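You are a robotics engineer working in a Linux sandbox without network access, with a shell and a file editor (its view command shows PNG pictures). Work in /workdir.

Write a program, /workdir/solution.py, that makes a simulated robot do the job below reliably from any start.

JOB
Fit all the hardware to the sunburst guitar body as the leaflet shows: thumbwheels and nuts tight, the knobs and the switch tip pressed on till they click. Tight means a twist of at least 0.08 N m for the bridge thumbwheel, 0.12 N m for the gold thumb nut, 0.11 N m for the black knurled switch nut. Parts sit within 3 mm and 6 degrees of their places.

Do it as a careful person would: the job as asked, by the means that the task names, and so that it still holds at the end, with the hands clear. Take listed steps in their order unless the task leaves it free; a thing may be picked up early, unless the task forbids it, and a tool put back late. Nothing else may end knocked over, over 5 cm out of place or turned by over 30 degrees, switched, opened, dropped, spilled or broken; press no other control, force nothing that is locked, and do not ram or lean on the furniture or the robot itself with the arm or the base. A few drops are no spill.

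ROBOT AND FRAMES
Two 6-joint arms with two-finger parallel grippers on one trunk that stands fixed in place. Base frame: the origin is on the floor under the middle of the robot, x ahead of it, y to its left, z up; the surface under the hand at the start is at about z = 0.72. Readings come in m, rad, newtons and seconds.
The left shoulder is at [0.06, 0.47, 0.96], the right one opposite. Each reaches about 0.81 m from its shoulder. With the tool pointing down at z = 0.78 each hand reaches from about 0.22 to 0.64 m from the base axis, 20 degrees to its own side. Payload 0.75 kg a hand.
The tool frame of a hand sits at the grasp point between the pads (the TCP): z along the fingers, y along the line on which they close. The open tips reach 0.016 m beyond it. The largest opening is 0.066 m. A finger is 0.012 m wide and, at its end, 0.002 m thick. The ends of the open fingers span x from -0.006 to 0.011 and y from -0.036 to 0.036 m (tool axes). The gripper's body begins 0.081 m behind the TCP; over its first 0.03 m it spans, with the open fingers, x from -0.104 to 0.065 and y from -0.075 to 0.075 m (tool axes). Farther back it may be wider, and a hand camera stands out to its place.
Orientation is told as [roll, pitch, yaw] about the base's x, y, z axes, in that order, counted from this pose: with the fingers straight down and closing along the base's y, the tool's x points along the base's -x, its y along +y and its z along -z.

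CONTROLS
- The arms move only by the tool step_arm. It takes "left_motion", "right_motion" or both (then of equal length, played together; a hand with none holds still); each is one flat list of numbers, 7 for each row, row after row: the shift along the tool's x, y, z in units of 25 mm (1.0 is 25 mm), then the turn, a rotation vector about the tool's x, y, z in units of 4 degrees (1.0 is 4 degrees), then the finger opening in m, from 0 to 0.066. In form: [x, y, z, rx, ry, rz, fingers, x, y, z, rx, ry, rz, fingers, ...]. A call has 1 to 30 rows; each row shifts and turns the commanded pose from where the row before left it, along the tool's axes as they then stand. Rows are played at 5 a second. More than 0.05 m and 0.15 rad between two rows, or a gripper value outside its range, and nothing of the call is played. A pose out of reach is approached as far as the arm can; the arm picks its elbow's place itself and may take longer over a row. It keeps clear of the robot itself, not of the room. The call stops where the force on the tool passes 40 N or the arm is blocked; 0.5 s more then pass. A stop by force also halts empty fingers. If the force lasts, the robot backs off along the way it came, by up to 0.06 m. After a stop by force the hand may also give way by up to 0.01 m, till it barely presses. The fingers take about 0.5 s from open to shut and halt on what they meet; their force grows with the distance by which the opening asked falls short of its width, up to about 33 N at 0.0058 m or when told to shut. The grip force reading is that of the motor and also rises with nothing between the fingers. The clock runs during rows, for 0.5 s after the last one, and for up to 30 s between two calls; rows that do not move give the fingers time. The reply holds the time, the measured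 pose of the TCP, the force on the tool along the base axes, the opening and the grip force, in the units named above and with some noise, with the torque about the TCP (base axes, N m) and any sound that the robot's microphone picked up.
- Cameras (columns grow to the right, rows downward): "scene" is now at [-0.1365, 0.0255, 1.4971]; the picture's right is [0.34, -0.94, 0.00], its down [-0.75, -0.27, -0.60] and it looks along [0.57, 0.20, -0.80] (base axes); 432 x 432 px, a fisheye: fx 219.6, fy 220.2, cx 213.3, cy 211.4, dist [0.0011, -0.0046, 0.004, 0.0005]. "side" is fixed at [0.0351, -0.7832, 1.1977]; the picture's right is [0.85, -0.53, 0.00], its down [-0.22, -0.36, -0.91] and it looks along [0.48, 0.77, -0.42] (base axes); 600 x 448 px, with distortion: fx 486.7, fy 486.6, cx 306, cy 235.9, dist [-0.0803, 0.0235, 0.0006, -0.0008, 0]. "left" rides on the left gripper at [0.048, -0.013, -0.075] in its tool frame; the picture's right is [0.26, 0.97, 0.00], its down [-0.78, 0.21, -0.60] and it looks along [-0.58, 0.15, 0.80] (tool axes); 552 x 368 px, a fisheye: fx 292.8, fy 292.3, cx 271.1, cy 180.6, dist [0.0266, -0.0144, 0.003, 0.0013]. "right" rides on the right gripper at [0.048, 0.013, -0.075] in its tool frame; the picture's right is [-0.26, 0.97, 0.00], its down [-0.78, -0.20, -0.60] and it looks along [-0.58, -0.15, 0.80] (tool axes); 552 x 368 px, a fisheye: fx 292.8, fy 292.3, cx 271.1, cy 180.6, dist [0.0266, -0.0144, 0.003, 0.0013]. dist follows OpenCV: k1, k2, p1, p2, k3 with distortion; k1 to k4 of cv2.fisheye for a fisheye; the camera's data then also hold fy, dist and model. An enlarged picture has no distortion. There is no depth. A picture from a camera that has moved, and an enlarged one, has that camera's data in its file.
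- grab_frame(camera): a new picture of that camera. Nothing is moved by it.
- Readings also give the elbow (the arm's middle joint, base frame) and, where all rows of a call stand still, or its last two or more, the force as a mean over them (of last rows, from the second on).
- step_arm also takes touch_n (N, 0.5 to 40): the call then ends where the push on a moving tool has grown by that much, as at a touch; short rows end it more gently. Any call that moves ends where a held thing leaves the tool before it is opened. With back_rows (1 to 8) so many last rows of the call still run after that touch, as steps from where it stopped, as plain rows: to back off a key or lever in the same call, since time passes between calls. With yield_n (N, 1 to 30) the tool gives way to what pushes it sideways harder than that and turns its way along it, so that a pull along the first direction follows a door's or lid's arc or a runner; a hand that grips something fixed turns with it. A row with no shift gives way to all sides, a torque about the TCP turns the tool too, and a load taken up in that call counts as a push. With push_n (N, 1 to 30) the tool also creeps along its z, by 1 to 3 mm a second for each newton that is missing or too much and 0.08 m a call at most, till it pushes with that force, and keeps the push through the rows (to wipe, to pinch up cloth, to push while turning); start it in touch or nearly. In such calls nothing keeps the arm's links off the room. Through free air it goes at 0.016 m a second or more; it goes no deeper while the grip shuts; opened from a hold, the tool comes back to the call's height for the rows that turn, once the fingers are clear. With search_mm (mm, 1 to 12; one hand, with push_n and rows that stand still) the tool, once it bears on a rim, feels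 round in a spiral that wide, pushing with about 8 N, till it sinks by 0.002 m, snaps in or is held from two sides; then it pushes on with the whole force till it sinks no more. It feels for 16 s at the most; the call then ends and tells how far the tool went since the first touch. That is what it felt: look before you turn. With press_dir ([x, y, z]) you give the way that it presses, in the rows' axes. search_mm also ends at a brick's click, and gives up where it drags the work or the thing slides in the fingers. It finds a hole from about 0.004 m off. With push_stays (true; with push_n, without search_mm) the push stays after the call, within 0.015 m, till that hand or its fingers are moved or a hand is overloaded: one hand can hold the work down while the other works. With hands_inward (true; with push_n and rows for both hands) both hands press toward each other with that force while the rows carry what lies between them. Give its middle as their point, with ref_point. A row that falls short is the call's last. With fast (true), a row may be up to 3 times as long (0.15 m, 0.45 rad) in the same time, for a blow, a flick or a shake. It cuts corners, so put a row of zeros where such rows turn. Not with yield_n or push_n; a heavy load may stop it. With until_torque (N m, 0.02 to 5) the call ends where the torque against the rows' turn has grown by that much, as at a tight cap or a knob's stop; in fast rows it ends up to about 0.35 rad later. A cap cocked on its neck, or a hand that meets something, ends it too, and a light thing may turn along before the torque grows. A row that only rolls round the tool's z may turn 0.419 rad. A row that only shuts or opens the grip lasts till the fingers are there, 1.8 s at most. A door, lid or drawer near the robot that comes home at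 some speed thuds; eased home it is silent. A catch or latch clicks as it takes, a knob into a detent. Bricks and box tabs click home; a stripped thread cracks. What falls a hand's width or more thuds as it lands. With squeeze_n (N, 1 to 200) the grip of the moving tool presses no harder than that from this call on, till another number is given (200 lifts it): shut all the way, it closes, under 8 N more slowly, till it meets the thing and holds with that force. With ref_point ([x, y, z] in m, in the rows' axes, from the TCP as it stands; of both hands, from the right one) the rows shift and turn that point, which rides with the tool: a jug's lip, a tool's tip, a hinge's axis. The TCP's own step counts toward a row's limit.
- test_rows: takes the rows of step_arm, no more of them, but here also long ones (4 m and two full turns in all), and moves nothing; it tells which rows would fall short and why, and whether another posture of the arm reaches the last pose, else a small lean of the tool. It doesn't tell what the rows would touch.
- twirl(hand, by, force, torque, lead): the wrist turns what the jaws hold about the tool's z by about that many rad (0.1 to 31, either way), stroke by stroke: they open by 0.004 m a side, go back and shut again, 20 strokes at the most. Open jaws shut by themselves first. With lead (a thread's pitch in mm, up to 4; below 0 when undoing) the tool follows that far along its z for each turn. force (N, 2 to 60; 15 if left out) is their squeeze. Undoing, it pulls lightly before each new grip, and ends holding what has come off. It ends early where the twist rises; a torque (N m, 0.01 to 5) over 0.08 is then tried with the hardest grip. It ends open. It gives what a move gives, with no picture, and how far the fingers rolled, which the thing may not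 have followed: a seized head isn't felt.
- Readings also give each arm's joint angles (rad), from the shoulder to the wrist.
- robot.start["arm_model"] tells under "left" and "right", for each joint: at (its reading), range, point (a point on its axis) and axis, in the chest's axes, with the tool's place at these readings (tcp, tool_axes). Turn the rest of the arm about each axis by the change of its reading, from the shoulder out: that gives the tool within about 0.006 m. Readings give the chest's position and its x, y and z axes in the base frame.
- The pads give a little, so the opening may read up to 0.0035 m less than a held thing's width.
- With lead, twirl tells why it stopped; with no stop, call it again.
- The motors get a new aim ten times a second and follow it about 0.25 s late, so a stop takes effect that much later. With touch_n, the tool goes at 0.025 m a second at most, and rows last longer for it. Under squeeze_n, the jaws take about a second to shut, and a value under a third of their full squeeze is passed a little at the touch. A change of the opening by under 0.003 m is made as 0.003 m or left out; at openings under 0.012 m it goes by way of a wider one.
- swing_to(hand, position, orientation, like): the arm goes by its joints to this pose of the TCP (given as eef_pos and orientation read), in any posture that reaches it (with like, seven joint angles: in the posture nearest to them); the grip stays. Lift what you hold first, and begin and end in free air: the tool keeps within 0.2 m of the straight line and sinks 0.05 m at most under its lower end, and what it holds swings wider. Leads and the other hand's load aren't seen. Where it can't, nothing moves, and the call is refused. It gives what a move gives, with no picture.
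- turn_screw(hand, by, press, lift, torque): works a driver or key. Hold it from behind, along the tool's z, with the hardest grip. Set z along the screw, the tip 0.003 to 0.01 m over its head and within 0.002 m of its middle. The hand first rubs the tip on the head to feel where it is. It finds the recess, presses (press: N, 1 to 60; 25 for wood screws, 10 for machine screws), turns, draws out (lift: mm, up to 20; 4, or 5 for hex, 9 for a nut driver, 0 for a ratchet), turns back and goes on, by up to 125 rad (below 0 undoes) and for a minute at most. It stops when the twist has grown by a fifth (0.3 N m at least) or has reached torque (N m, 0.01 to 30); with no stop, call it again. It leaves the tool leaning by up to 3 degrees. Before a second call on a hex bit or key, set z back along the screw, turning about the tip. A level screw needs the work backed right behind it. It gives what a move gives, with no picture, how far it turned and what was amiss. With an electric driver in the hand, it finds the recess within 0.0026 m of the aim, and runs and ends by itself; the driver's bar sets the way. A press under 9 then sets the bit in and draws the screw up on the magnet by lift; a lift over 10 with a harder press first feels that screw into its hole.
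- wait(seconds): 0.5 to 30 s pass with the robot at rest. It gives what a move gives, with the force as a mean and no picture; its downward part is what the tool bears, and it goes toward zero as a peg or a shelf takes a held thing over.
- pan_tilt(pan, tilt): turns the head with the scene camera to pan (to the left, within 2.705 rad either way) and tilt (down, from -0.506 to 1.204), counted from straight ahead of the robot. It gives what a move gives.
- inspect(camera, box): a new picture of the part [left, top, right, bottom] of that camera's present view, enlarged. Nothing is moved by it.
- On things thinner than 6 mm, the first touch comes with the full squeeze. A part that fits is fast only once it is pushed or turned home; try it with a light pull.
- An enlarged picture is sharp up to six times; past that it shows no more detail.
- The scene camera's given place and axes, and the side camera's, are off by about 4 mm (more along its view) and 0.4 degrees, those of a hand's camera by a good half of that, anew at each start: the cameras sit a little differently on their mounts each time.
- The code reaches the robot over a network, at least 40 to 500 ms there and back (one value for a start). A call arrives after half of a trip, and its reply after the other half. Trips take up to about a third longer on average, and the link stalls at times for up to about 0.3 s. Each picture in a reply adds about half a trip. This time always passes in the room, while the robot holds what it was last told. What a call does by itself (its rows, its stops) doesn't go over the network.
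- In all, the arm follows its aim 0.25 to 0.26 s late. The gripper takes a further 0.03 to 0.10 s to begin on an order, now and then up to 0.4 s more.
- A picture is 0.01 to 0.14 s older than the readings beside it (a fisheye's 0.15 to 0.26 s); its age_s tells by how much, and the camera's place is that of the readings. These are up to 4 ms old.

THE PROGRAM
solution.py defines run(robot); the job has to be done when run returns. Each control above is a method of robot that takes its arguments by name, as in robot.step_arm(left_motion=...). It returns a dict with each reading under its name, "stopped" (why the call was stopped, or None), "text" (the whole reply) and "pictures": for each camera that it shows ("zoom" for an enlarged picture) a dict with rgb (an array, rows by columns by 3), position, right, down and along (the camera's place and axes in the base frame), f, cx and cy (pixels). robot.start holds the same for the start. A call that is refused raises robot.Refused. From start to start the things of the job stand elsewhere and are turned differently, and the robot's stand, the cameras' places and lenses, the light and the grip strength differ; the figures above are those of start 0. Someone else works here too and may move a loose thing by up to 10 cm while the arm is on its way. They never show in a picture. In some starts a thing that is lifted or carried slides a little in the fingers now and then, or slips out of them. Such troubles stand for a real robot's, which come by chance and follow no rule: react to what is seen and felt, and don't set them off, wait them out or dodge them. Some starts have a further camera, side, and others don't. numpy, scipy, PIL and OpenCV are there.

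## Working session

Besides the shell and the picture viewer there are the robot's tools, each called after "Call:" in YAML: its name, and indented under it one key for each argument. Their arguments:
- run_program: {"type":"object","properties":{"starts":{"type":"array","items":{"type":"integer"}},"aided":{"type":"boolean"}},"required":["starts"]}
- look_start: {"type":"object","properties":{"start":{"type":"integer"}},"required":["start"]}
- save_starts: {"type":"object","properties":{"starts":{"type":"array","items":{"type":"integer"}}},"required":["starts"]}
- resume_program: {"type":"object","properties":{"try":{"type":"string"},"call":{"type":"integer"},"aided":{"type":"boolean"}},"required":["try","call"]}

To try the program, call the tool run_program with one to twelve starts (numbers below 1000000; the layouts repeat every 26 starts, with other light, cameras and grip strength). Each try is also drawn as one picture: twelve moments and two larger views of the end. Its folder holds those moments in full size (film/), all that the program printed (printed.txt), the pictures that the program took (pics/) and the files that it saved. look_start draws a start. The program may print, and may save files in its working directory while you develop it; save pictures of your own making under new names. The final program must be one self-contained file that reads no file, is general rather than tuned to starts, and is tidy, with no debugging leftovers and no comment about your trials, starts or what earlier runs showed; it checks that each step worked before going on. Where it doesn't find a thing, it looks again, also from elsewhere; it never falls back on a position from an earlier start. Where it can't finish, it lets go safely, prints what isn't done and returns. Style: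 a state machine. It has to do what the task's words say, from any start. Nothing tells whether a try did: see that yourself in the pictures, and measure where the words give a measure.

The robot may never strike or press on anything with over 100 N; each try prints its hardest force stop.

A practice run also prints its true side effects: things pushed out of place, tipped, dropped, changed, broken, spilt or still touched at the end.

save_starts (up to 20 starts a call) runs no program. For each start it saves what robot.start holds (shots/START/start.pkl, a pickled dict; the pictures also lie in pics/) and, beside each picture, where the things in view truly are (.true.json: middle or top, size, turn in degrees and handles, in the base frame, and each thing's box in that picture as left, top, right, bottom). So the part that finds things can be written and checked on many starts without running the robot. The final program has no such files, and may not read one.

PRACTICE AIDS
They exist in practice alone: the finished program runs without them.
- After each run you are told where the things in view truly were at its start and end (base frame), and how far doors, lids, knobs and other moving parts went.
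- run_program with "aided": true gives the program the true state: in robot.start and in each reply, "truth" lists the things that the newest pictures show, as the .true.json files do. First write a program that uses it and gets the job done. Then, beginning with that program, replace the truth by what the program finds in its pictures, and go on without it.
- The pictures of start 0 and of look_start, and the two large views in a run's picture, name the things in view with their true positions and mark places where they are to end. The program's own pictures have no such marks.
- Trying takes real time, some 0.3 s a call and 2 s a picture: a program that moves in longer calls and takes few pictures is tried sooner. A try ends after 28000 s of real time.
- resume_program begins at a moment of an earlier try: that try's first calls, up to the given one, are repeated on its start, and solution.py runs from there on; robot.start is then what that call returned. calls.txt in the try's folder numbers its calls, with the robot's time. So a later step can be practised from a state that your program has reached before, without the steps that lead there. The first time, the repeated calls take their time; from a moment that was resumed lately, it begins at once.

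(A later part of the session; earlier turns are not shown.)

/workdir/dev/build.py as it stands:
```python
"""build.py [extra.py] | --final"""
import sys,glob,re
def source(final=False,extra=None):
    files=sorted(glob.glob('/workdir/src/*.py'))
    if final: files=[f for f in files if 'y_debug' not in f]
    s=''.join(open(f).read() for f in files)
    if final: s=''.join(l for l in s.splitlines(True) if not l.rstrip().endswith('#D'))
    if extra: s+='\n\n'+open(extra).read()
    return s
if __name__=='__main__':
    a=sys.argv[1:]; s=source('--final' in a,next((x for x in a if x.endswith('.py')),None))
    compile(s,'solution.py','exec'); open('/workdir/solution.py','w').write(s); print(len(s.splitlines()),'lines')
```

```bash
cd /workdir && cat src/e_vision.py; cat /tmp/t4.py /tmp/t7.py; cat dev/det.py
```

```text
# ---------------------------------------------------------------- vision

def features(rgb):
    """Redness, yellowness and brightness, scaled so that steps in each count about alike."""
    total = rgb.sum(-1) + 30
    return np.stack([3 * (rgb[..., 0] - rgb[..., 1]) / total, 6 * (rgb[..., 1] - rgb[..., 2]) / total,
                     0.35 * np.log(total / 400)], -1)


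def sample(image, uv, border=cv2.BORDER_CONSTANT):
    grid = np.ascontiguousarray(uv.reshape(len(uv), -1, 2), np.float32)
    values = cv2.remap(image, grid, None, cv2.INTER_LINEAR, borderMode=border)
    return values.reshape(uv.shape[:-1] + image.shape[2:])


class View:
    """A picture with its lens, and the camera's pose as the robot reads it."""

    def __init__(self, picture, camera):
        self.camera = camera
        self.rgb = picture["rgb"]
        self.size = np.array(self.rgb.shape[1::-1])
        self.focus = np.array([picture["f"], picture.get("fy", picture["f"])], np.float32)
        self.centre = np.array([picture["cx"], picture["cy"]], np.float32)
        self.fisheye = [float(k) for k in picture["dist"]] if picture.get("model") == "fisheye" else None
        u, _, v = np.linalg.svd(np.array([picture["right"], picture["down"], picture["along"]]).T)
        self.read = pose(u @ v, picture["position"])
        self.joints, self.gap = None, 0.0
        self.tint(1.0)

    def tint(self, balance):
        self.smooth = cv2.GaussianBlur(self.rgb.astype(np.float32) * np.float32(balance), (0, 0), 0.8)
        self.maps = {}

    def bend(self, angle):
        k, square = self.fisheye, angle * angle
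        return 1 + square * (k[0] + square * (k[1] + square * (k[2] + square * k[3])))

    def project(self, points):
        if self.fisheye:
            off = np.hypot(points[..., 0], points[..., 1]) + 1e-9
            angle = np.arctan2(off, points[..., 2])
            scale = angle * self.bend(np.minimum(angle, 1.5)) / off
        else:
            scale = 1 / np.maximum(points[..., 2], 1e-4)
        return points[..., :2] * scale[..., None] * self.focus + self.centre

    def rays(self, uv):
        xy = (uv - self.centre) / self.focus
        if not self.fisheye:
            return unit(np.concatenate([xy, np.ones(xy.shape[:-1] + (1,))], -1))
        angle = off = np.linalg.norm(xy, axis=-1, keepdims=True) + 1e-9
        for _ in range(5):
            angle = off / self.bend(angle)
        return np.concatenate([xy * np.sin(angle) / off, np.cos(angle)], -1)

    def inside(self, uv, margin=3):
        return ((uv > margin) & (uv < self.size - 1 - margin)).all(-1)

    def pixel_map(self, kind, level):
        """Halved level times: the direction of edges as a doubled angle, or the likeness to a colour."""
        if (kind, level) not in self.maps:
            if level and kind != "features":
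                found = cv2.pyrDown(self.pixel_map(kind, level - 1))
            elif kind == "features":
                found = features(self.smooth)
            elif kind == "edges":
                f = cv2.GaussianBlur(self.pixel_map("features", 0), (0, 0), 1.0)
                gx, gy = cv2.Sobel(f, -1, 1, 0, scale=0.5), cv2.Sobel(f, -1, 0, 1, scale=0.5)
                xx, xy, yy = dot(gx, gx), dot(gx, gy), dot(gy, gy)
                found = np.stack([xx - yy, 2 * xy], -1) / (xx + yy + 0.13 ** 2)[..., None]
            else:
                found = colour_likeness(self.pixel_map("features", 0), kind)
            self.maps[kind, level] = found.astype(np.float32)
        return self.maps[kind, level]

    def look_up(self, kind, level, uv):
        return sample(self.pixel_map(kind, level), uv / 2 ** level)


class Sight:
    """A shape in a view. place(x) is its pose in the camera's frame for the state x."""

    def __init__(self, view, shape, place, screens=None, slack=0.08 * MM):
        self.view, self.shape, self.place, self.slack = view, shape, place, slack
        self.screens = screens or Solids()
        self.match = self.length = 0.0

    def motion(self, x, active):
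        """How the shape moves in the camera's frame with each entry of the state."""
        back, D = inv(self.place(x)), np.zeros((6, len(x)))
        for i in active:
            moved = self.place(x + 1e-6 * (np.arange(len(x)) == i)) @ back
            D[:, i] = np.r_[moved[:3, 3], rotvec(moved)] / 1e-6
        return D

    def shown(self, T, points, margin):
        keep = np.flatnonzero(self.view.inside(self.view.project(points), margin))
        return keep[~Solids().add(self.shape.solids, T, -0.15 * MM).joined(self.screens).hide(points[keep])]

    def edges(self, T, margin=3):
        """Visible edge samples: points, pixels, normals and lengths in the picture, colour steps."""
        edges, R = self.shape.edges, T[:3, :3]
        points = carry(T, edges[:, :3])
        tangent, a, b = (edges[:, i:i + 3] @ R.T for i in (3, 6, 9))
        ray, radius = unit(points), edges[:, 12]
        face_a, face_b = dot(a, ray), dot(b, ray)
        across = np.cross(ray, tangent)
        length = edges[:, 13] * np.linalg.norm(across, axis=1)
        silhouette = face_a * face_b < 0
        across = unit(across) * np.where(silhouette & (dot(across, a + b) > 0), 1, -1)[:, None]
        crease = (np.maximum(face_a, face_b) < -0.1) & (radius < 0.7 * MM)
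        crease &= ~edges[:, 14:].any(1) | (face_a == face_b)
        out = np.where(crease[:, None], unit(a + b), across)
        bulge = 1 + 0.5 * radius ** 2 / dot(points, points)
        points = points + out * (radius * bulge)[:, None]
        keep = np.flatnonzero(crease | silhouette)
        keep = keep[self.shown(T, points[keep], margin)]
        points, across = points[keep], across[keep]
        self.kept = keep  #D
        uv = self.view.project(points)
        along = (self.view.project(points + 1e-5 * np.cross(ray[keep], across)) - uv) / 1e-5
        normal = unit(np.c_[along[:, 1], -along[:, 0]])
        return points, uv, normal, length[keep] * np.linalg.norm(along, axis=1), edges[keep, 14:]

    def patches(self, T, margin=3):
        """Visible patches: points, areas in square pixels, colours."""
        patches = self.shape.patches
        points = carry(T, patches[:, :3])
        facing = -dot(patches[:, 3:6] @ T[:3, :3].T, unit(points))
        keep = np.flatnonzero(facing > 0.05)
        keep = keep[self.shown(T, points[keep], margin)]
        area = patches[:, 6] * facing * self.view.focus[0] ** 2 / dot(points, points)
        return points[keep], area[keep], patches[keep, 7].astype(int)

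    def quality(self, x):
        """The share of the edges that were found, with a bonus for patches that have their colours."""
        points, area, colours = self.patches(self.place(x))
        if not len(points):
            return self.match
        f = features(sample(self.view.smooth, self.view.project(points)))
        coloured = sum(colour_likeness(f[colours == c], c) @ area[colours == c] for c in set(colours))
        return self.match + 0.6 * coloured / area.sum()

    def measure(self, x, reach):
        """Finds the colour steps within reach of each edge sample, along its normal."""
        points, uv, normal, length, contrast = self.edges(self.place(x))
        self.length, self.match = length.sum(), 0.0
        if len(points) < 4:
            return False
        here = dot(uv, normal)
        slope = np.stack([dot(self.view.project(points + e), normal) - here for e in np.eye(3) * 1e-6], 1) / 1e-6
        self.rows, self.pivot = np.hstack([slope, np.cross(points, slope)]), points.mean(0)
        self.noise = np.hypot(0.5, self.slack * np.linalg.norm(slope, axis=1))
        self.share, self.lengths = np.minimum(length / 5, 1), length
        steps = np.arange(-reach - 3, reach + 3.1, 0.75)
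        sideways = np.c_[-normal[:, 1], normal[:, 0]] * np.clip(length / 3, 0.7, 2.5)[:, None]
        line = uv[:, None] + steps[:, None] * normal[:, None]
        profile = sum(sample(self.view.smooth, line + k * sideways[:, None], cv2.BORDER_REPLICATE)
                      for k in (-1, 0, 1)) / 3
        f = features(profile)
        change = f[:, 4:] - f[:, :-4]
        strength = np.where(contrast.any(1)[:, None], dot(change, unit(contrast)[:, None]),
                            np.linalg.norm(change, axis=-1))
        peak = np.zeros_like(strength)
        peak[:, 2:-2] = np.where((strength[:, 2:-2] >= strength[:, 1:-3]) & (strength[:, 2:-2] > strength[:, 3:-1]),
                                 strength[:, 2:-2], 0)
        best = np.argsort(-peak, axis=1)[:, :4]
        index = np.arange(len(points))[:, None]
        found = np.maximum(peak[index, best] - 0.03, 0)
        self.strength = found ** 2 / (found ** 2 + 0.08 ** 2)
        middle = np.clip(best, 2, peak.shape[1] - 3) + 2
        window = middle[..., None] + np.arange(-2, 3)
        jump = profile[index, middle + 2] - profile[index, middle - 2]
        rise = dot(profile[index[..., None], window + 1] - profile[index[..., None], window - 1], jump[:, :, None])
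        rise = np.maximum(rise - 0.4 * rise.max(-1, keepdims=True), 0) + 1e-9
        self.offsets = dot(rise, steps[window]) / rise.sum(-1)
        self.drawn = uv, normal  #D
        return True

    def evidence(self, twist, width):
        """Information and pull on the shape's twist, from the steps near where the edges are expected."""
        miss = self.offsets - (self.rows @ twist)[:, None]
        sigma = np.hypot(width, self.noise)
        weight = self.strength * np.exp(-0.5 * (miss / sigma[:, None]) ** 2)
        total = weight.sum(1)
        target = dot(weight, self.offsets) / (total + 1e-9)
        weighted = self.rows.T * (self.share * total / (total + 0.25) / (self.noise ** 2 + 0.25 * width ** 2))
        self.hits = (self.strength * np.exp(-0.5 * (miss / (1.3 * self.noise[:, None])) ** 2)).max(1)
        self.match = self.hits @ self.lengths / self.length
        about = np.eye(6)
        about[:3, 3:] = np.cross(np.eye(3), self.pivot)
        floor = about @ spread(0.5 * self.slack / MM, 0.02) @ about.T
        information = weighted @ self.rows
        damp = np.linalg.inv(np.eye(6) + information @ floor)
        return damp @ information, damp @ weighted @ target


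def refine(sights, mean, cov, start=None, reaches=(7, 4)):
    """Updates a Gaussian state so that the sights' edges lie on the steps in their pictures."""
    x, identity = (mean if start is None else start).copy(), np.eye(len(mean))
    motions = [sight.motion(x, np.flatnonzero(np.diag(cov))) for sight in sights]
    gain = identity
    for reach in reaches:
        seen = [(sight, D) for sight, D in zip(sights, motions) if sight.measure(x, reach)]
        step = np.zeros(len(x))
        for width in reach * np.array([0.5, 0.35, 0.22, 0.12, 0.06]):
            information, pull = 0 * identity, np.zeros(len(x))
            for sight, D in seen:
                H, g = sight.evidence(D @ step, width)
                information, pull = information + D.T @ H @ D, pull + D.T @ g
            gain = np.linalg.inv(identity + cov @ information)
            step = gain @ (cov @ pull + mean - x)
        x += step
    cov = gain @ cov
    return x, (cov + cov.T) / 2


def twisted(points, twists):
    """The points under each of many twists about the origin."""
    angle = np.linalg.norm(twists[:, 3:], axis=1)[:, None, None] + 1e-9
    K = np.cross(np.eye(3), twists[:, None, 3:]) / angle
    R = np.eye(3) + np.sin(angle) * K + (1 - np.cos(angle)) * K @ K
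    return points.astype(np.float32) @ R.transpose(0, 2, 1).astype(np.float32) + twists[:, None, :3].astype(np.float32)


def search(sight, mean, cov, colour=1.0, tries=250):
    """Searches a Gaussian state, coarse to fine, for the place where a shape's edges and colours fit."""
    view, T = sight.view, sight.place(mean)
    points, uv, normal, length, _ = sight.edges(T, margin=-40)
    if len(points) < 4:
        return mean
    thin = slice(None, None, 1 + len(points) // 220)
    points, normal, length = points[thin], normal[thin], length[thin]
    doubled = np.c_[normal[:, 0] ** 2 - normal[:, 1] ** 2, 2 * normal.prod(1)] * (length / length.sum())[:, None]
    spots, area, colours = sight.patches(T, margin=-40)
    thin = slice(None, None, 1 + len(spots) // 200)
    spots, area, colours = spots[thin], area[thin] / (area[thin].sum() + 1e-9), colours[thin]
    pivot, D = points.mean(0), sight.motion(mean, np.flatnonzero(np.diag(cov)))
    D[:3] += np.cross(D[3:].T, pivot).T
    values, vectors = np.linalg.eigh(D @ cov @ D.T)
    live = values > 1e-11
    basis, back = vectors[:, live] * np.sqrt(values[live]), vectors[:, live] / np.sqrt(values[live])
    cloud = np.vstack([points, spots]) - pivot
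    random = np.random.default_rng(1)
    centre, root = np.zeros(live.sum()), np.eye(live.sum())
    for turn in range(9):
        draws = centre + random.standard_normal((tries * (3 if turn == 0 else 1), len(centre))) @ root.T
        draws[0] = centre
        moved = twisted(cloud, draws @ basis.T) + pivot.astype(np.float32)
        uv = view.project(moved)
        scatter = np.median(np.linalg.norm(uv[1:40, ::5] - uv[0, ::5], axis=-1))
        level = int(np.clip(math.log2(max(scatter, 1e-3) / 4), 0, 3))
        score = dot(view.look_up("edges", level, uv[:, :len(points)]), doubled).sum(1) * 1.5 ** level
        for kind in np.unique(colours) if colour else ():
            these = np.flatnonzero(colours == kind)
            score += colour * view.look_up(kind, level, uv[:, len(points) + these]) @ area[these]
        score -= 0.004 * dot(draws, draws)
        elite = draws[np.argsort(-score)[:tries // 10]]
        centre = elite[:6].mean(0)
        root = np.linalg.cholesky(0.8 * (elite - centre).T @ (elite - centre) / len(elite) + 0.2 * root @ root.T)
        if scatter < 2.5:
            break
    return mean + cov @ D.T @ back @ centre
exec(open('/workdir/dev/st.py').read())
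np.set_printoptions(precision=2)
def alltiles(run):
    return tags(run)['tile']
def mk(run,ns):
    tiles=[]
    for n in ns:
        v,w0=load_view(run,n); v2,w=load_view(run,n+1); 
        # world after the view was taken in is not stored: redo it
        w0.wide[v.camera]=load_view(run,n-1)[0]; w0.tracked=None; w0.take_in(v); tiles.append(Tile(w0,v))
    return tiles,w0
if __name__=='__main__':
  _log[0]=open('/dev/null','w'); os.chdir('/tmp')
  for run,name,T in (('028_start23','black knob',None),):
    w,arms=state(run,31); part=[p for p in w.loose(KINDS[name]) if lean(p.local)>1][0]; ims=[]
    for n,pt in alltiles(run):
        v,w=load_view(run,n); P=w.board()@part.local; c=carry(inv(w.eye(v)),carry(P,part.kind.middle))
        if c[2]>0 and v.inside(v.project(c),10):
            tiles,w=mk(run,[n]); P=w.board()@part.local; f=Find(tiles,part.kind,P,at_rest(P,1.5,3))
            if f.views:
                s=f.sights[0]; print(n,'views %.2f q %.2f match %.2f fit %.2f spill %.2f odd %.2f'%(f.views,f.quality,s.match,s.quality(f.x),spill(s,part.kind,f.x),oddness(w,part.kind,f.pose)),apart(P,f.pose)*1e3)
                im,M=crop(tiles[0].view,w,carry(P,part.kind.middle),.03,250); im=np.ascontiguousarray(im)
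                for u in s.edges(s.place(f.x))[1]: cv2.circle(im,tuple(int(c) for c in M@np.r_[u,1]),1,(0,255,0),-1)
                cv2.putText(im,str(n),(3,14),0,.5,(255,255,0),1); ims.append(im)
    sheet(ims[:18],cols=6)
exec(open('/workdir/dev/st.py').read())
_log[0]=open('/dev/null','w'); os.chdir('/tmp')
def gallery(run,p,r,k=6,lo=0):
    ims=[]
    for n,pt in tags(run)['tile']:
        if n<lo: continue
        v,w=load_view(run,n); P=carry(w.board(),np.array(p)*MM); c=carry(inv(w.eye(v)),P)
        if c[2]>0 and v.inside(v.project(c),10):
            im,M=crop(v,w,P,r,250); im=np.ascontiguousarray(im); cv2.putText(im,str(n),(3,14),0,.5,(255,255,0),1); ims.append(im)
            if len(ims)==k: break
    return ims+[np.zeros((250,250,3),np.uint8)]*(k-len(ims))
sheet(gallery('031_start99',(222,-366,0),.05)+gallery('031_start99',(-181,-326,0),.03)+gallery('031_start112',(103,226,15),.06,lo=36)+gallery('031_start112',(-105,192,52),.06,lo=36),cols=6)
exec(open('/workdir/dev/lib.py').read())
exec(open('/workdir/dev/exp.py').read().split('def setup')[0])
import json,time,collections
from multiprocessing import Pool
def truth(run):
    T={}
    for f in glob.glob('/workdir/shots/%s/pics/*true.json'%(int(run.split('start')[1])%26)):
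        for t in json.load(open(f))['things']: T[tuple(t['centre'])]=t
    return list(T.values())
def one(run):
    t0=time.time(); tiles=[]; w=World(START); ims=[]
    for n,p in tags(run)['tile'][:8]:
        x=load_view(run,n+1)[1].x; v,w=load_view(run,n,w); w.x=x; w.parts=[]; w.balance_colours(v); tiles.append(Tile(w,v))
    take_stock(w,tiles,list(KINDS.values())); t1=time.time()-t0; dd=doubtful(w); take_stock(w,tiles,dd,True); dt=time.time()-t0
    T=truth(run); W=np.array([t['centre'] for t in T if 'washer' in t['name']][0]); B=np.r_[W[:2]+(.088,.2756),.729]; msg=[]
    for t in T:
        k=NAMES[t['name']]; c=[(np.linalg.norm((e:=(carry(f.local,f.kind.middle)+B-t['centre'])*1e3)[:2]),e,f) for f in w.parts if f.kind.name==k]
        d,e,f=min(c,key=lambda a:a[0]) if c else (99,0,None)
        if d>5.5 or abs(e[2])>3 or abs(lean(f.local)/DEG-t['tilt'])>10: msg.append('%s %s %s/%s q%s;'%(k,np.round(e) if f else '-',f and round(lean(f.local)/DEG),t['tilt'],f and round(f.find.quality,2)))
    good=[(p.kind.name,p.find.quality,p.find.views) for p in w.parts]; bad=[]
    for f in w.finds:
        if not any(p.kind is f.kind and f.overlaps(Solids().add([p.kind.hull],p.find.pose)) for p in w.parts):
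            bad.append((f.kind.name,f.quality,not any(f.overlaps(Solids().add([p.kind.hull],p.find.pose)) for p in w.parts)))
    for p in w.parts:
        f=p.find
        if f.kind.name in ('switch tip',) or lean(f.pose)>.2 or f.quality<.6:
            s=f.sights[int(np.argmax(f.fits))]; v=s.view; S=s.place(f.x); c=carry(S,f.kind.middle); u=v.project(c); k=65/(max(.022,f.kind.radius*1.2)/c[2]*v.focus[0]); M=np.array([[k,0,65-k*u[0]],[0,k,65-k*u[1]]]); im=cv2.warpAffine(v.rgb,M,(130,130),flags=cv2.INTER_CUBIC)
            for u in s.edges(S)[1][::2]: cv2.circle(im,tuple(int(c) for c in M@np.r_[u,1]),0,(0,255,0),-1)
            cv2.putText(im,'%s %.2f %d %.1f'%(run[9:],f.quality,lean(f.pose)/DEG,f.views),(2,10),0,.4,(255,255,255)); cv2.putText(im,f.kind.name,(2,125),0,.4,(255,255,255)); ims.append(im)
    print(run,len(w.parts),'%.0f %.0f s'%(t1,dt),len(dd),len(w.finds),*msg,flush=True); return good,bad,ims,[(p.kind.name,p.local) for p in w.parts]
if __name__=='__main__':
    np.set_printoptions(precision=2)
    runs=sorted(r for r in os.listdir('runs') if r.startswith(sys.argv[1])); R=Pool(2).map(one,runs,1)
    good=sum((r[0] for r in R),[]); bad=sum((r[1] for r in R),[])
    for k in KINDS: print(k.ljust(13),'good',np.percentile([g[1] for g in good if g[0]==k],[0,20,50]),'bad any %.2f free %.2f'%(max([b[1] for b in bad if b[0]==k]+[0]),max([b[1] for b in bad if b[0]==k and b[2]]+[0])))
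    sheet(sum((r[2] for r in R),[]),cols=12); pickle.dump({run:r[3] for run,r in zip(runs,R)},open('/tmp/sel%s.pkl'%sys.argv[1],'wb'))
```

```bash
cd /workdir && python3 dev/v.py 031_start101 81,91,92,93,98,100 raw; cat dev/v.py | head -30; cat src/f_world.py | sed -n 90,268p
```

```text
import sys,cv2,glob,numpy as np,pickle
run=sys.argv[1]; ims=[]
raw=len(sys.argv)>3
for n in sys.argv[2].split(','):
    if raw:
        d=pickle.load(open('/workdir/runs/%s/v/%04d.pkl'%(run,int(n)),'rb'))[0]; im=cv2.imdecode(d['png'],1)[...,::-1]
        im=np.ascontiguousarray((255*(im/255.)**.75).astype(np.uint8)); cv2.putText(im,n,(3,14),0,.5,(0,255,255),1)
    else:
        im=cv2.imread(glob.glob('/workdir/runs/%s/o/%04d_*'%(run,int(n)))[0])
    s=500/max(im.shape[:2]); im=cv2.resize(im,None,fx=s,fy=s,interpolation=cv2.INTER_AREA if s<1 else cv2.INTER_CUBIC)
    c=np.zeros((500,500,3),np.uint8); c[:im.shape[0],:im.shape[1]]=im; ims.append(c)
k=min(3,len(ims))
while len(ims)%k: ims.append(np.zeros((500,500,3),np.uint8))
cv2.imwrite('/tmp/m1.png',np.vstack([np.hstack(ims[i:i+k]) for i in range(0,len(ims),k)]))

    def frame(self, name, x=None):
        if name in SIDES:
            return self.tool(name, self.joints[name], x)
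        return self.board(x) if name == "board" else self.body(x)

    def pose_of(self, part):
        return self.frame(part.parent) @ part.local

    def loose(self, kind=None):
        return [part for part in self.parts if not part.fitted and kind in (None, part.kind)]

    def track(self, part, cov, parent=None):
        """Makes a part the one that is estimated, with a covariance in its own axes."""
        if parent:
            part.parent, part.local = parent, inv(self.frame(parent)) @ self.pose_of(part)
        block, self.tracked = self.at["part"], part
        self.cov[block], self.cov[:, block] = 0, 0
        self.cov[block, block] = part.kind.visible(cov)

    def count_as_fitted(self, part, local):
        """From now on the part serves as a landmark on the body."""
        part.fitted, part.local, self.tracked = True, local, None
        self.hardware.include(part.kind.shape, local)

    def seen_from(self, view, name, x=None):
        """A frame's pose in the camera of a view."""
        if name == view.camera:
            return inv(self.lens(name, x))
        return inv(self.eye(view, x)) @ self.frame(name, x)

    def screens(self, view, but=None, margin=1.2 * MM, parts=None):
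        """What may hide things in a view: the fingers and the parts."""
        screens = Solids()
        if view.camera != "scene":
            screens.add(fingers_shape(round(view.gap / MM)).solids, inv(self.lens(view.camera)), margin)
        axis = view.rays(view.size / 2)
        field = math.acos((view.rays(np.array([(0, 0), (1, 0), (0, 1), (1, 1)]) * view.size) @ axis).min())
        frames = {name: self.seen_from(view, name) for name in {part.parent for part in self.parts}}
        for part in self.parts if parts is None else parts:
            T = frames[part.parent] @ part.local
            middle = carry(T, part.kind.middle)
            near = math.acos(unit(middle) @ axis) < field + 1.3 * part.kind.radius / np.linalg.norm(middle)
            if part is not but and near:
                screens.add([part.kind.hull], T, margin if but is None else 0.3 * margin)
        return screens

    def fixed_sights(self, view):
        """The body, what stands on it and the board as far as the view shows them, the most telling first."""
        screens, body = self.screens(view), self.seen_from(view, "body")
        on_body = lambda x: self.seen_from(view, "body", x)
        standing = Solids().add(self.fittings.solids, body, 1 * MM)
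        bulk = Solids().add(self.body_solids, body, 6 * MM)
        sights = [Sight(view, self.body_shape, on_body, screens.joined(standing), 0.3 * MM),
                  Sight(view, self.board_shape, lambda x: self.seen_from(view, "board", x),
                        screens.joined(bulk), 0.6 * MM)]
        if view.focus[0] > 2500 * inv(body)[2, 3]:
            sights.append(Sight(view, self.fittings, on_body, screens, 0.1 * MM))
        if self.hardware.solids:
            screens = self.screens(view, parts=self.loose()).add(self.fittings.solids + self.body_solids, body, 0.3 * MM)
            sights.append(Sight(view, self.hardware, on_body, screens, 0.3 * MM))
        lengths = np.array([sight.edges(sight.place(self.x))[3].sum() for sight in sights])
        return [sights[i] for i in np.argsort(-lengths * (1, 1, 2, 2)[:len(sights)]) if lengths[i] > 60]

    def part_sight(self, view):
        part = self.tracked
        screens = self.screens(view, but=part)
        if part.parent != "board":
            body = self.seen_from(view, "body")
            screens.add(self.fittings.solids + self.body_solids, body, 0.3 * MM)
        place = lambda x: self.seen_from(view, part.parent, x) @ part.local @ nudge(x[self.at["part"]])
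        return Sight(view, part.kind.shape, place, screens)

    def doubt(self, sight, cov):
        """By how many pixels a sight's edges may lie off where they are expected."""
        points = sight.edges(sight.place(self.x))[0]
        if len(points) < 4:
            return 0.0
        D = sight.motion(self.x, np.flatnonzero(np.diag(cov)))
        cov, worst = D @ cov @ D.T, 0.0
        for point in points[::1 + len(points) // 5]:
            across = np.cross(np.eye(3), unit(point))
            rows = across @ np.hstack([np.eye(3), np.cross(np.eye(3), point).T])
            worst = max(worst, math.sqrt(np.trace(rows @ cov @ rows.T)) / np.linalg.norm(point))
        return worst * sight.view.focus[0]

    def fit(self, sights, cov):
        """The state that lays the sights' edges on their pictures; the first one leads the search."""
        doubt = self.doubt(sights[0], cov)
        start = search(sights[0], self.x, cov, 0.6) if doubt > 5 else None
        x, cov = refine(sights, self.x, cov, start, (12, 7, 4) if doubt > 5 else (8, 4))
        note_update(self, sights, doubt, x)  #D
        return x, cov

    def accept(self, x, cov):
        if self.tracked:
            self.tracked.local = self.tracked.local @ nudge(x[self.at["part"]])
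        x[self.at["part"]] = 0
        self.x, self.cov = x, cov

    def update(self, sights):
        """Takes in those sights that are borne out; tells whether any is."""
        while sights:
            estimate = self.fit(sights, self.cov)
            good = [sight for sight in sights if sight.match >= 0.33]
            if len(good) == len(sights):
                self.accept(*estimate)
                return True
            sights = good or sights[1:]
        return False

    def follow(self, sight, jumps):
        """Takes in a sight of the tracked part, allowing for ever larger jumps until it fits well."""
        best, block = (0.0, None), self.at["part"]
        for rank, jump in enumerate(jumps):
            cov = self.cov.copy()
            cov[block, block] += self.tracked.kind.visible(jump)
            estimate = self.fit([sight], cov)
            if sight.match - 0.05 * rank > best[0]:
                best = sight.match - 0.05 * rank, estimate
            if best[0] > 0.6:
                break
        sight.match = best[0]
        self.tracked.quality = sight.quality(best[1][0]) if best[1] else 0.0
        if best[0] > 0.36:
            self.accept(*best[1])
        return best[0] > 0.36

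    def find_body(self, sight):
        """Looks for the body farther and farther from where it was; tells whether it is found."""
        block = self.at["body"]
        starts = [(0, 0, 3), (0, 0, 12)] + [(x, y, 22) for x in (0, -55, 55) for y in (0, -55, 55)]
        for x, y, doubt in starts:
            mean, cov = self.x.copy(), self.cov.copy()
            mean[block] += x * MM, y * MM, 0
            cov[block, block] += np.diag([doubt * MM, doubt * MM, 0.4 * doubt * DEG]) ** 2
            estimate = refine([sight], mean, cov, search(sight, mean, cov), (12, 7, 4))
            if sight.match > 0.5 and sight.length > 400:
                trace("BODY moved", (estimate[0] - self.x)[block] * 1e3, sight.match)  #D
                self.accept(*estimate)
                return True
        trace("BODY not found")  #D
        return False

    def take_in(self, view, jumps=()):
        """Updates from what is fixed in a view, then, given jumps, from the tracked part.

        Tells whether that part is seen or, without jumps, whether the body is not missing.
        """
        self.balance_colours(view)
        sights = self.fixed_sights(view)
        self.update(sights)
        missed = [s for s in sights if s.shape is self.body_shape and view.fisheye and s.length > 600 and s.match < 0.4]
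        borne_out = any(s.match > 0.5 and s.length > 150 for s in sights if s.shape in (self.fittings, self.hardware))
        seen = not missed or borne_out or self.find_body(missed[0])
        if jumps:
            sights.append(self.part_sight(view))
            seen = self.follow(sights[-1], jumps)
        show(sights, self.x, self.tracked.kind.name if self.tracked else "")  #D
        return seen

    def balance_colours(self, view):
        """Undoes a picture's own white balance: by the board's wood, or else by the camera's last wide picture."""
        uv = (np.indices((16, 16)).reshape(2, -1).T + 0.5) / 16 * view.size
        rays, board = view.rays(uv), self.seen_from(view, "board")
        points = rays * (board[:3, 3] @ board[:3, 2] / np.minimum(rays @ board[:3, 2], -1e-3))[:, None]
        x, y = abs(carry(inv(board), points)[:, :2].T) / MM
        screens = self.screens(view).add(self.body_solids, self.seen_from(view, "body"), 5 * MM)
        wood = (x < BOARD_HALF[0] - 5) & (MAT_HALF[1] + 5 < y) & (y < BOARD_HALF[1] - 5) & ~screens.hide(points)
        wide = self.wide[view.camera]
        if wood.sum() > (8 if view.fisheye else 30):
            view.tint(WOOD_RGB / np.maximum(np.median(sample(view.rgb, uv[wood]), 0), 10))
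        elif not view.fisheye:
            view.tint((sample(wide.smooth, wide.project(rays)).mean(0) + 1) / (sample(view.rgb, uv).mean(0) + 1))
        if view.fisheye:
            self.wide[view.camera] = view

    def finger_sight(self, view):
        return Sight(view, fingers_shape(view.gap / MM), lambda x: inv(self.lens(view.camera, x)), None, 0.15 * MM)
```

View /tmp/m1.png

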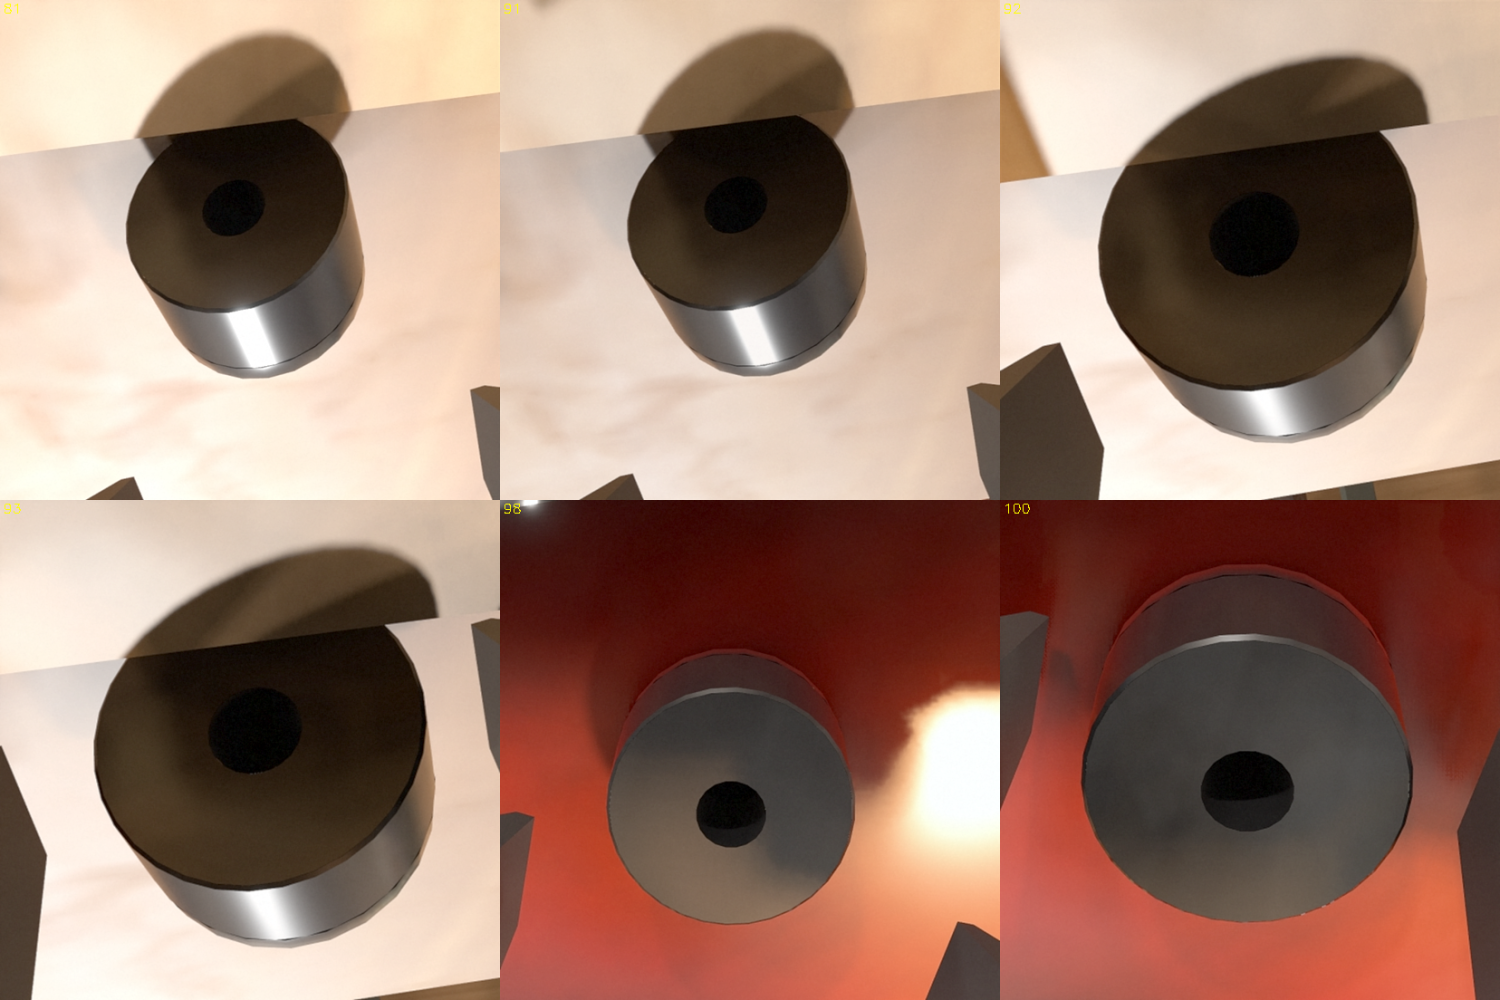

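```bash
cd /workdir && cat dev/st.py | head -40; cat dev/lib.py | head -60; grep -n "STOCK\|LYING\|^state\|PLAN" runs/031_start112/log.txt | cut -c1-210 | sed -n 1,70p
```

```text
exec(open('/workdir/dev/lib.py').read())
class FakeRobot:
    start=START
def state(run,n):
    v,w=load_view(run,n); j=dict(w.joints); x=w.x.copy(); cov=w.cov.copy()
    arms=[Arm(FakeRobot,w,s) for s in SIDES]; w.x,w.cov=x,cov
    for a in arms: a.joints=w.joints[a.side]=j[a.side]
    return w,arms
def why(w,arms,part):
    stop=Stop(w,part,part.parent,part.local); poses,slopes,skews=spins(part.kind,stop.pose(),True); G=grasps_of(part.kind)
    import collections; C=collections.Counter()
    for arm in arms:
        costs=posture_costs(arm,poses@np.array([g.tool for g in G])[:,None])
        for g,row in zip(G,costs):
            for i in np.flatnonzero(row<np.inf):
                T=poses[i]@g.tool; gap=g.width+7*MM
                f=carry(T,finger_points(round(gap/MM))); pts=np.vstack([f,carry(T,HAND_CORNERS)]); x,_,z=carry(inv(w.board()),pts).T
                C[arm.side,'sunk' if (pts[:,2]-w.support(pts,-2)).min()<-1.5*MM else '', 'leaf' if (x-.4*z).max()>LEAFLET_FOOT else '','robot' if T[0,3]<.42 and elbow_room(arm,T)<0 else '']+=1
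    return C
def first_with(run,n,name):
    for k in range(n,n+12):
        w,arms=state(run,k)
        if w.loose(KINDS[name]): return w,arms,w.loose(KINDS[name])[-1]
import sys,os; sys.path.insert(0,'/workdir/dev')
os.environ['OPENBLAS_NUM_THREADS']='1'
import build
open('/tmp/sol_dev.py','w').write(build.source()); exec(compile(build.source(),'/tmp/sol_dev.py','exec'))
import glob
from PIL import Image
_log[0]=sys.stdout
START=pickle.load(open('/workdir/shots/0/start.pkl','rb'))
def sheet(ims,out='/tmp/m1.png',cols=3,w=None):
    if w: ims=[cv2.resize(i,(w,i.shape[0]*w//i.shape[1]),interpolation=cv2.INTER_AREA) for i in ims]
    H=max(i.shape[0] for i in ims); W=max(i.shape[1] for i in ims); M=np.zeros((H*((len(ims)+cols-1)//cols),W*cols,3),np.uint8)
    for k,i in enumerate(ims): M[k//cols*H:k//cols*H+i.shape[0],k%cols*W:k%cols*W+i.shape[1]]=i
    Image.fromarray(M).save(out)
def load_view(run,n,world=None):
    d,x,cov,mount,balance,parts,tag=pickle.load(open(f'/workdir/runs/{run}/v/{n:04d}.pkl','rb'))
    w=world or World(START); w.x,w.cov,w.mount=x,cov,mount
    v=View.__new__(View); v.__dict__.update(d); v.rgb=cv2.imdecode(d['png'],1); del v.png; v.maps={}; v.tag=tag
    v.smooth=cv2.GaussianBlur(v.rgb.astype(np.float32),(0,0),.8)
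    if 'Part' in globals():
        w.parts=[]
        for p in parts:
            q=Part.__new__(Part); q.__dict__.update(p); q.kind=KINDS[p['kind']]; w.parts.append(q)
        w.joints=d.get('all_joints',{}); w.tracked=w.parts[d['tracked']] if d.get('tracked') is not None else None
    return v,w
def tags(run):
    out={}
    for l in open(f'/workdir/runs/{run}/log.txt'):
        if l.startswith('TAG'):
            a=l.replace('[',' ').replace(']',' ').split(); out.setdefault(a[2],[]).append((int(a[1]),np.array(a[3:6],float)*MM))
    return out
def crop(v,w,p,r,size=330,gamma=.75):
    c=carry(inv(w.eye(v)),p); u=v.project(c); k=size/2/(r/c[2]*v.focus[0]); M=np.array([[k,0,size/2-k*u[0]],[0,k,size/2-k*u[1]]])
    return (255*(cv2.warpAffine(v.rgb,M,(size,size),flags=cv2.INTER_CUBIC)/255.)**gamma).astype(np.uint8),M
110:STOCK 20 amber knob boa [-181 -271   -4] 30 q0.84; bridge boa [  95 -310    0] 0 q0.62; black pickup boa [-92 268  -1] 1 q0.59; switch tip boa [ -24 -343    5] 90 q0.76; switch nut boa [ -30 -286    0] 0 q0
112:STATE PLAN copper coil tries 0 real 272 cpu 29.8 pic 30
113:PLAN copper coil left from board [-124.4  336.5   -0.3] lean 3.14 cost 0.731 12.9 tilt 20 exact True skew 0 gap 27.6 arc 0
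122:LYING copper coil board True 0.799 [-0.2  0.9  0.4 34.8  8.  -2.3]
173:STOCK 20 amber knob boa [-181 -271   -4] 30 q0.84; bridge boa [  95 -310    0] 0 q0.62; switch tip boa [ -24 -343    5] 90 q0.76; switch nut boa [ -30 -286    0] 0 q0.57; copper coil boa [ 60 204   2] 0 q0.
189:STOCK 20 amber knob boa [-181 -271   -4] 30 q0.84; bridge boa [  95 -310    0] 0 q0.62; switch tip boa [ -24 -343    5] 90 q0.76; copper coil boa [ 87 226   2] 0 q0.56; switch nut boa [ -30 -286    0] 0 q0.
190:STATE PLAN copper coil tries 3 real 414 cpu 42.7 pic 44
191:PLAN copper coil left from board [ 86.5 225.8   2. ] lean 0.124 cost 1.09 13 tilt 22 exact True skew 0 gap 27.6 arc 0
204:LYING copper coil board False 0.46 [ 0.  0. -0. -0. -0. -0.]
220:STOCK 19 amber knob boa [-181 -271   -4] 30 q0.84; bridge boa [  95 -310    0] 0 q0.62; switch tip boa [ -24 -343    5] 90 q0.76; cream pickup boa [114 315   1] 0 q0.59; switch nut boa [ -30 -286    0] 0 q0
249:STOCK 20 amber knob boa [-181 -271   -4] 30 q0.84; bridge boa [  95 -310    0] 0 q0.62; switch tip boa [ -24 -343    5] 90 q0.76; switch nut boa [ -30 -286    0] 0 q0.57; copper coil boa [ 50 212   2] 0 q0.
265:STOCK 20 amber knob boa [-181 -271   -4] 30 q0.84; bridge boa [  95 -310    0] 0 q0.62; switch tip boa [ -24 -343    5] 90 q0.76; copper coil boa [119 225   2] 2 q0.52; switch nut boa [ -30 -286    0] 0 q0.
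284:STOCK 20 amber knob boa [-181 -271   -4] 30 q0.84; bridge boa [  95 -310    0] 0 q0.62; switch tip boa [ -24 -343    5] 90 q0.76; switch nut boa [ -30 -286    0] 0 q0.57; copper coil boa [120 226   2] 4 q0.
285:STATE PLAN copper coil tries 5 real 578 cpu 65.7 pic 66
286:PLAN copper coil left from board [120.2 225.9   2. ] lean 4.99 cost 1.69 13.6 tilt 28 exact True skew 0 gap 27.6 arc 0
297:LYING copper coil board False 0.464 [ 0. -0. -0. -0. -0. -0.]
313:STOCK 20 amber knob boa [-181 -271   -4] 30 q0.84; bridge boa [  95 -310    0] 0 q0.62; switch tip boa [ -24 -343    5] 90 q0.76; cream pickup boa [114 314   2] 0 q0.55; switch nut boa [ -30 -286    0] 0 q0
329:STOCK 20 amber knob boa [-181 -271   -4] 30 q0.84; bridge boa [  95 -310    0] 0 q0.62; copper coil boa [ 68 226   2] 0 q0.61; switch tip boa [ -24 -343    5] 90 q0.76; cream pickup boa [114 314   2] 0 q0.5
330:STATE PLAN copper coil tries 7 real 646 cpu 74.6 pic 76
331:PLAN copper coil left from board [ 68.4 225.6   2. ] lean 0.64 cost 0.889 13.2 tilt 15 exact True skew 0 gap 27.6 arc 0
344:LYING copper coil board False 0.333 [ 0. -0. -0.  0.  0. -0.]
360:STOCK 19 amber knob boa [-181 -271   -4] 30 q0.84; bridge boa [  95 -310    0] 0 q0.62; switch tip boa [ -24 -343    5] 90 q0.76; cream pickup boa [113 315   2] 0 q0.55; switch nut boa [ -30 -286    0] 0 q0
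389:STOCK 20 amber knob boa [-181 -271   -4] 30 q0.84; bridge boa [  95 -310    0] 0 q0.62; switch tip boa [ -24 -343    5] 90 q0.76; copper coil bod [ 49 197   0] 2 q0.50; switch nut boa [ -30 -286    0] 0 q0.
405:STOCK 20 amber knob boa [-181 -271   -4] 30 q0.84; bridge boa [  95 -310    0] 0 q0.62; switch tip boa [ -24 -343    5] 90 q0.76; copper coil boa [ 72 226   2] 0 q0.59; switch nut boa [ -30 -286    0] 0 q0.
406:STATE PLAN copper coil tries 9 real 761 cpu 91 pic 94
407:PLAN copper coil left from board [ 71.6 225.8   2. ] lean 0.2 cost 0.966 13.3 tilt 15 exact True skew 0 gap 27.6 arc 0
419:LYING copper coil board False 0.324 [ 0. -0. -0. -0. -0. -0.]
435:STOCK 19 amber knob boa [-181 -271   -4] 30 q0.84; bridge boa [  95 -310    0] 0 q0.62; switch tip boa [ -24 -343    5] 90 q0.76; cream pickup boa [113 314   3] 0 q0.54; switch nut boa [ -30 -286    0] 0 q0
464:STOCK 20 amber knob boa [-181 -271   -4] 30 q0.84; bridge boa [  95 -310    0] 0 q0.62; switch tip boa [ -24 -343    5] 90 q0.76; copper coil bod [ 45 201   0] 2 q0.49; switch nut boa [ -30 -286    0] 0 q0.
480:STOCK 20 amber knob boa [-181 -271   -4] 30 q0.84; bridge boa [  95 -310    0] 0 q0.62; copper coil boa [120 226   2] 0 q0.61; switch tip boa [ -24 -343    5] 90 q0.76; switch nut boa [ -30 -286    0] 0 q0.
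481:STATE PLAN copper coil tries 11 real 876 cpu 105 pic 112
482:PLAN copper coil left from board [120.3 225.8   2. ] lean 0.324 cost 1.99 13.9 tilt 28 exact True skew 0 gap 27.6 arc 0
493:LYING copper coil board False 0.462 [ 0. -0. -0. -0. -0. -0.]
509:STOCK 19 amber knob boa [-181 -271   -4] 30 q0.84; bridge boa [  95 -310    0] 0 q0.62; switch tip boa [ -24 -343    5] 90 q0.76; cream pickup boa [115 313   3] 0 q0.53; switch nut boa [ -30 -286    0] 0 q0
538:STOCK 20 amber knob boa [-181 -271   -4] 30 q0.84; bridge boa [  95 -310    0] 0 q0.62; switch tip boa [ -24 -343    5] 90 q0.76; copper coil bod [ 46 200   0] 2 q0.48; switch nut boa [ -30 -286    0] 0 q0.
554:STOCK 20 amber knob boa [-181 -271   -4] 30 q0.84; bridge boa [  95 -310    0] 0 q0.62; copper coil boa [ 74 226   2] 0 q0.61; switch tip boa [ -24 -343    5] 90 q0.76; switch nut boa [ -30 -286    0] 0 q0.
555:STATE PLAN copper coil tries 13 real 987 cpu 119 pic 130
556:PLAN copper coil left from board [ 74.1 225.8   2. ] lean 0.0878 cost 0.853 12.8 tilt 22 exact True skew 0 gap 27.6 arc 0
569:LYING copper coil board False 0.429 [-0.  0.  0.  0.  0.  0.]
585:STOCK 19 amber knob boa [-181 -271   -4] 30 q0.84; bridge boa [  95 -310    0] 0 q0.62; switch tip boa [ -24 -343    5] 90 q0.76; cream pickup boa [114 314   3] 0 q0.54; switch nut boa [ -30 -286    0] 0 q0
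614:STOCK 20 amber knob boa [-181 -271   -4] 30 q0.84; bridge boa [  95 -310    0] 0 q0.62; switch tip boa [ -24 -343    5] 90 q0.76; switch nut boa [ -30 -286    0] 0 q0.57; copper coil bod [ 48 198   0] 2 q0.
630:STOCK 20 amber knob boa [-181 -271   -4] 30 q0.84; bridge boa [  95 -310    0] 0 q0.62; copper coil boa [111 226   2] 0 q0.60; switch tip boa [ -24 -343    5] 90 q0.76; switch nut boa [ -30 -286    0] 0 q0.
631:STATE PLAN copper coil tries 15 real 1105 cpu 133 pic 148
632:PLAN copper coil left from board [110.9 225.8   2. ] lean 0.0713 cost 1.7 13.6 tilt 28 exact True skew 0 gap 27.6 arc 0
643:LYING copper coil board False 0.548 [ 0. -0. -0. -0. -0. -0.]
659:STOCK 19 amber knob boa [-181 -271   -4] 30 q0.84; bridge boa [  95 -310    0] 0 q0.62; switch tip boa [ -24 -343    5] 90 q0.76; cream pickup boa [114 314   3] 0 q0.57; switch nut boa [ -30 -286    0] 0 q0
688:STOCK 20 amber knob boa [-181 -271   -4] 30 q0.84; bridge boa [  95 -310    0] 0 q0.62; switch tip boa [ -24 -343    5] 90 q0.76; copper coil boa [ 58 206   2] 1 q0.51; switch nut boa [ -30 -286    0] 0 q0.
704:STOCK 20 amber knob boa [-181 -271   -4] 30 q0.84; bridge boa [  95 -310    0] 0 q0.62; switch tip boa [ -24 -343    5] 90 q0.76; copper coil boa [ 78 226   2] 0 q0.56; switch nut boa [ -30 -286    0] 0 q0.
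705:STATE PLAN copper coil tries 17 real 1205 cpu 147 pic 166
706:PLAN copper coil left from board [ 77.6 225.7   2. ] lean 0.665 cost 0.895 12.8 tilt 22 exact True skew 0 gap 27.6 arc 0
719:LYING copper coil board False 0.477 [ 0. -0. -0. -0. -0. -0.]
735:STOCK 19 amber knob boa [-181 -271   -4] 30 q0.84; bridge boa [  95 -310    0] 0 q0.62; switch tip boa [ -24 -343    5] 90 q0.76; switch nut boa [ -30 -286    0] 0 q0.57
764:STOCK 20 amber knob boa [-181 -271   -4] 30 q0.84; bridge boa [  95 -310    0] 0 q0.62; switch tip boa [ -24 -343    5] 90 q0.76; copper coil boa [ 57 207   2] 1 q0.54; switch nut boa [ -30 -286    0] 0 q0.
780:STOCK 20 amber knob boa [-181 -271   -4] 30 q0.84; bridge boa [  95 -310    0] 0 q0.62; switch tip boa [ -24 -343    5] 90 q0.76; copper coil boa [103 226   2] 0 q0.57; switch nut boa [ -30 -286    0] 0 q0.
781:STATE PLAN copper coil tries 19 real 1300 cpu 162 pic 184
782:PLAN copper coil left from board [102.9 225.6   2. ] lean 0.704 cost 1.48 13.4 tilt 28 exact True skew 0 gap 27.6 arc 0
793:LYING copper coil board False 0.548 [ 0. -0. -0. -0. -0. -0.]
798:STATE PLAN bridge tries 0 real 1318 cpu 163 pic 186
799:PLAN bridge right from board [  95.3 -310.2    0.3] lean 0.193 cost 0.374 8.23 tilt 15 exact True skew 0 gap 26 arc 0
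810:LYING bridge board True 0.719 [  0.3   0.2   0.  -36.4   2.4  -4.2]
849:STOCK 20 amber knob boa [-181 -271   -4] 30 q0.84; switch tip boa [ -24 -343    5] 90 q0.76; copper coil boa [103 226   2] 0 q0.57; bridge boa [141 -64   9] 89 q0.50; switch nut boa [ -30 -286    0] 0 q0.57
863:STOCK 20 amber knob boa [-181 -271   -4] 30 q0.84; switch tip boa [ -24 -343    5] 90 q0.76; copper coil boa [103 226   2] 0 q0.57; bridge boa [144 -65   9] 91 q0.48; switch nut boa [ -30 -286    0] 0 q0.57
864:STATE PLAN bridge tries 3 real 1401 cpu 176 pic 198
865:PLAN none [144.2 -64.9   9.1]
882:STOCK 19 amber knob boa [-181 -271   -4] 30 q0.84; switch tip boa [ -24 -343    5] 90 q0.76; copper coil boa [103 226   2] 0 q0.57; switch nut boa [ -30 -286    0] 0 q0.57
911:STOCK 20 amber knob boa [-181 -271   -4] 30 q0.84; switch tip boa [ -24 -343    5] 90 q0.76; copper coil boa [103 226   2] 0 q0.57; bridge bod [  -1 -129    0] 1 q0.43
927:STOCK 19 amber knob boa [-181 -271   -4] 30 q0.84; switch tip boa [ -24 -343    5] 90 q0.76; copper coil boa [103 226   2] 0 q0.57
959:STOCK 19 amber knob boa [-181 -271   -4] 30 q0.84; switch tip boa [ -24 -343    5] 90 q0.76; copper coil boa [100 227   2] 2 q0.56
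992:STOCK 20 amber knob boa [-181 -271   -4] 30 q0.86; bridge boa [ 109 -377    7] 90 q0.57; switch tip boa [ -23 -342    5] 90 q0.74; copper coil boa [100 227   2] 2 q0.56; switch nut boa [ -30 -286    0] 1 q0
1010:STOCK 19 amber knob boa [-181 -271   -4] 30 q0.86; switch tip boa [ -23 -342    5] 90 q0.74; copper coil boa [100 227   2] 2 q0.56; jack boa [  83 -424   -1] 0 q0.59; switch nut boa [ -30 -286    0] 1 q0.6
```

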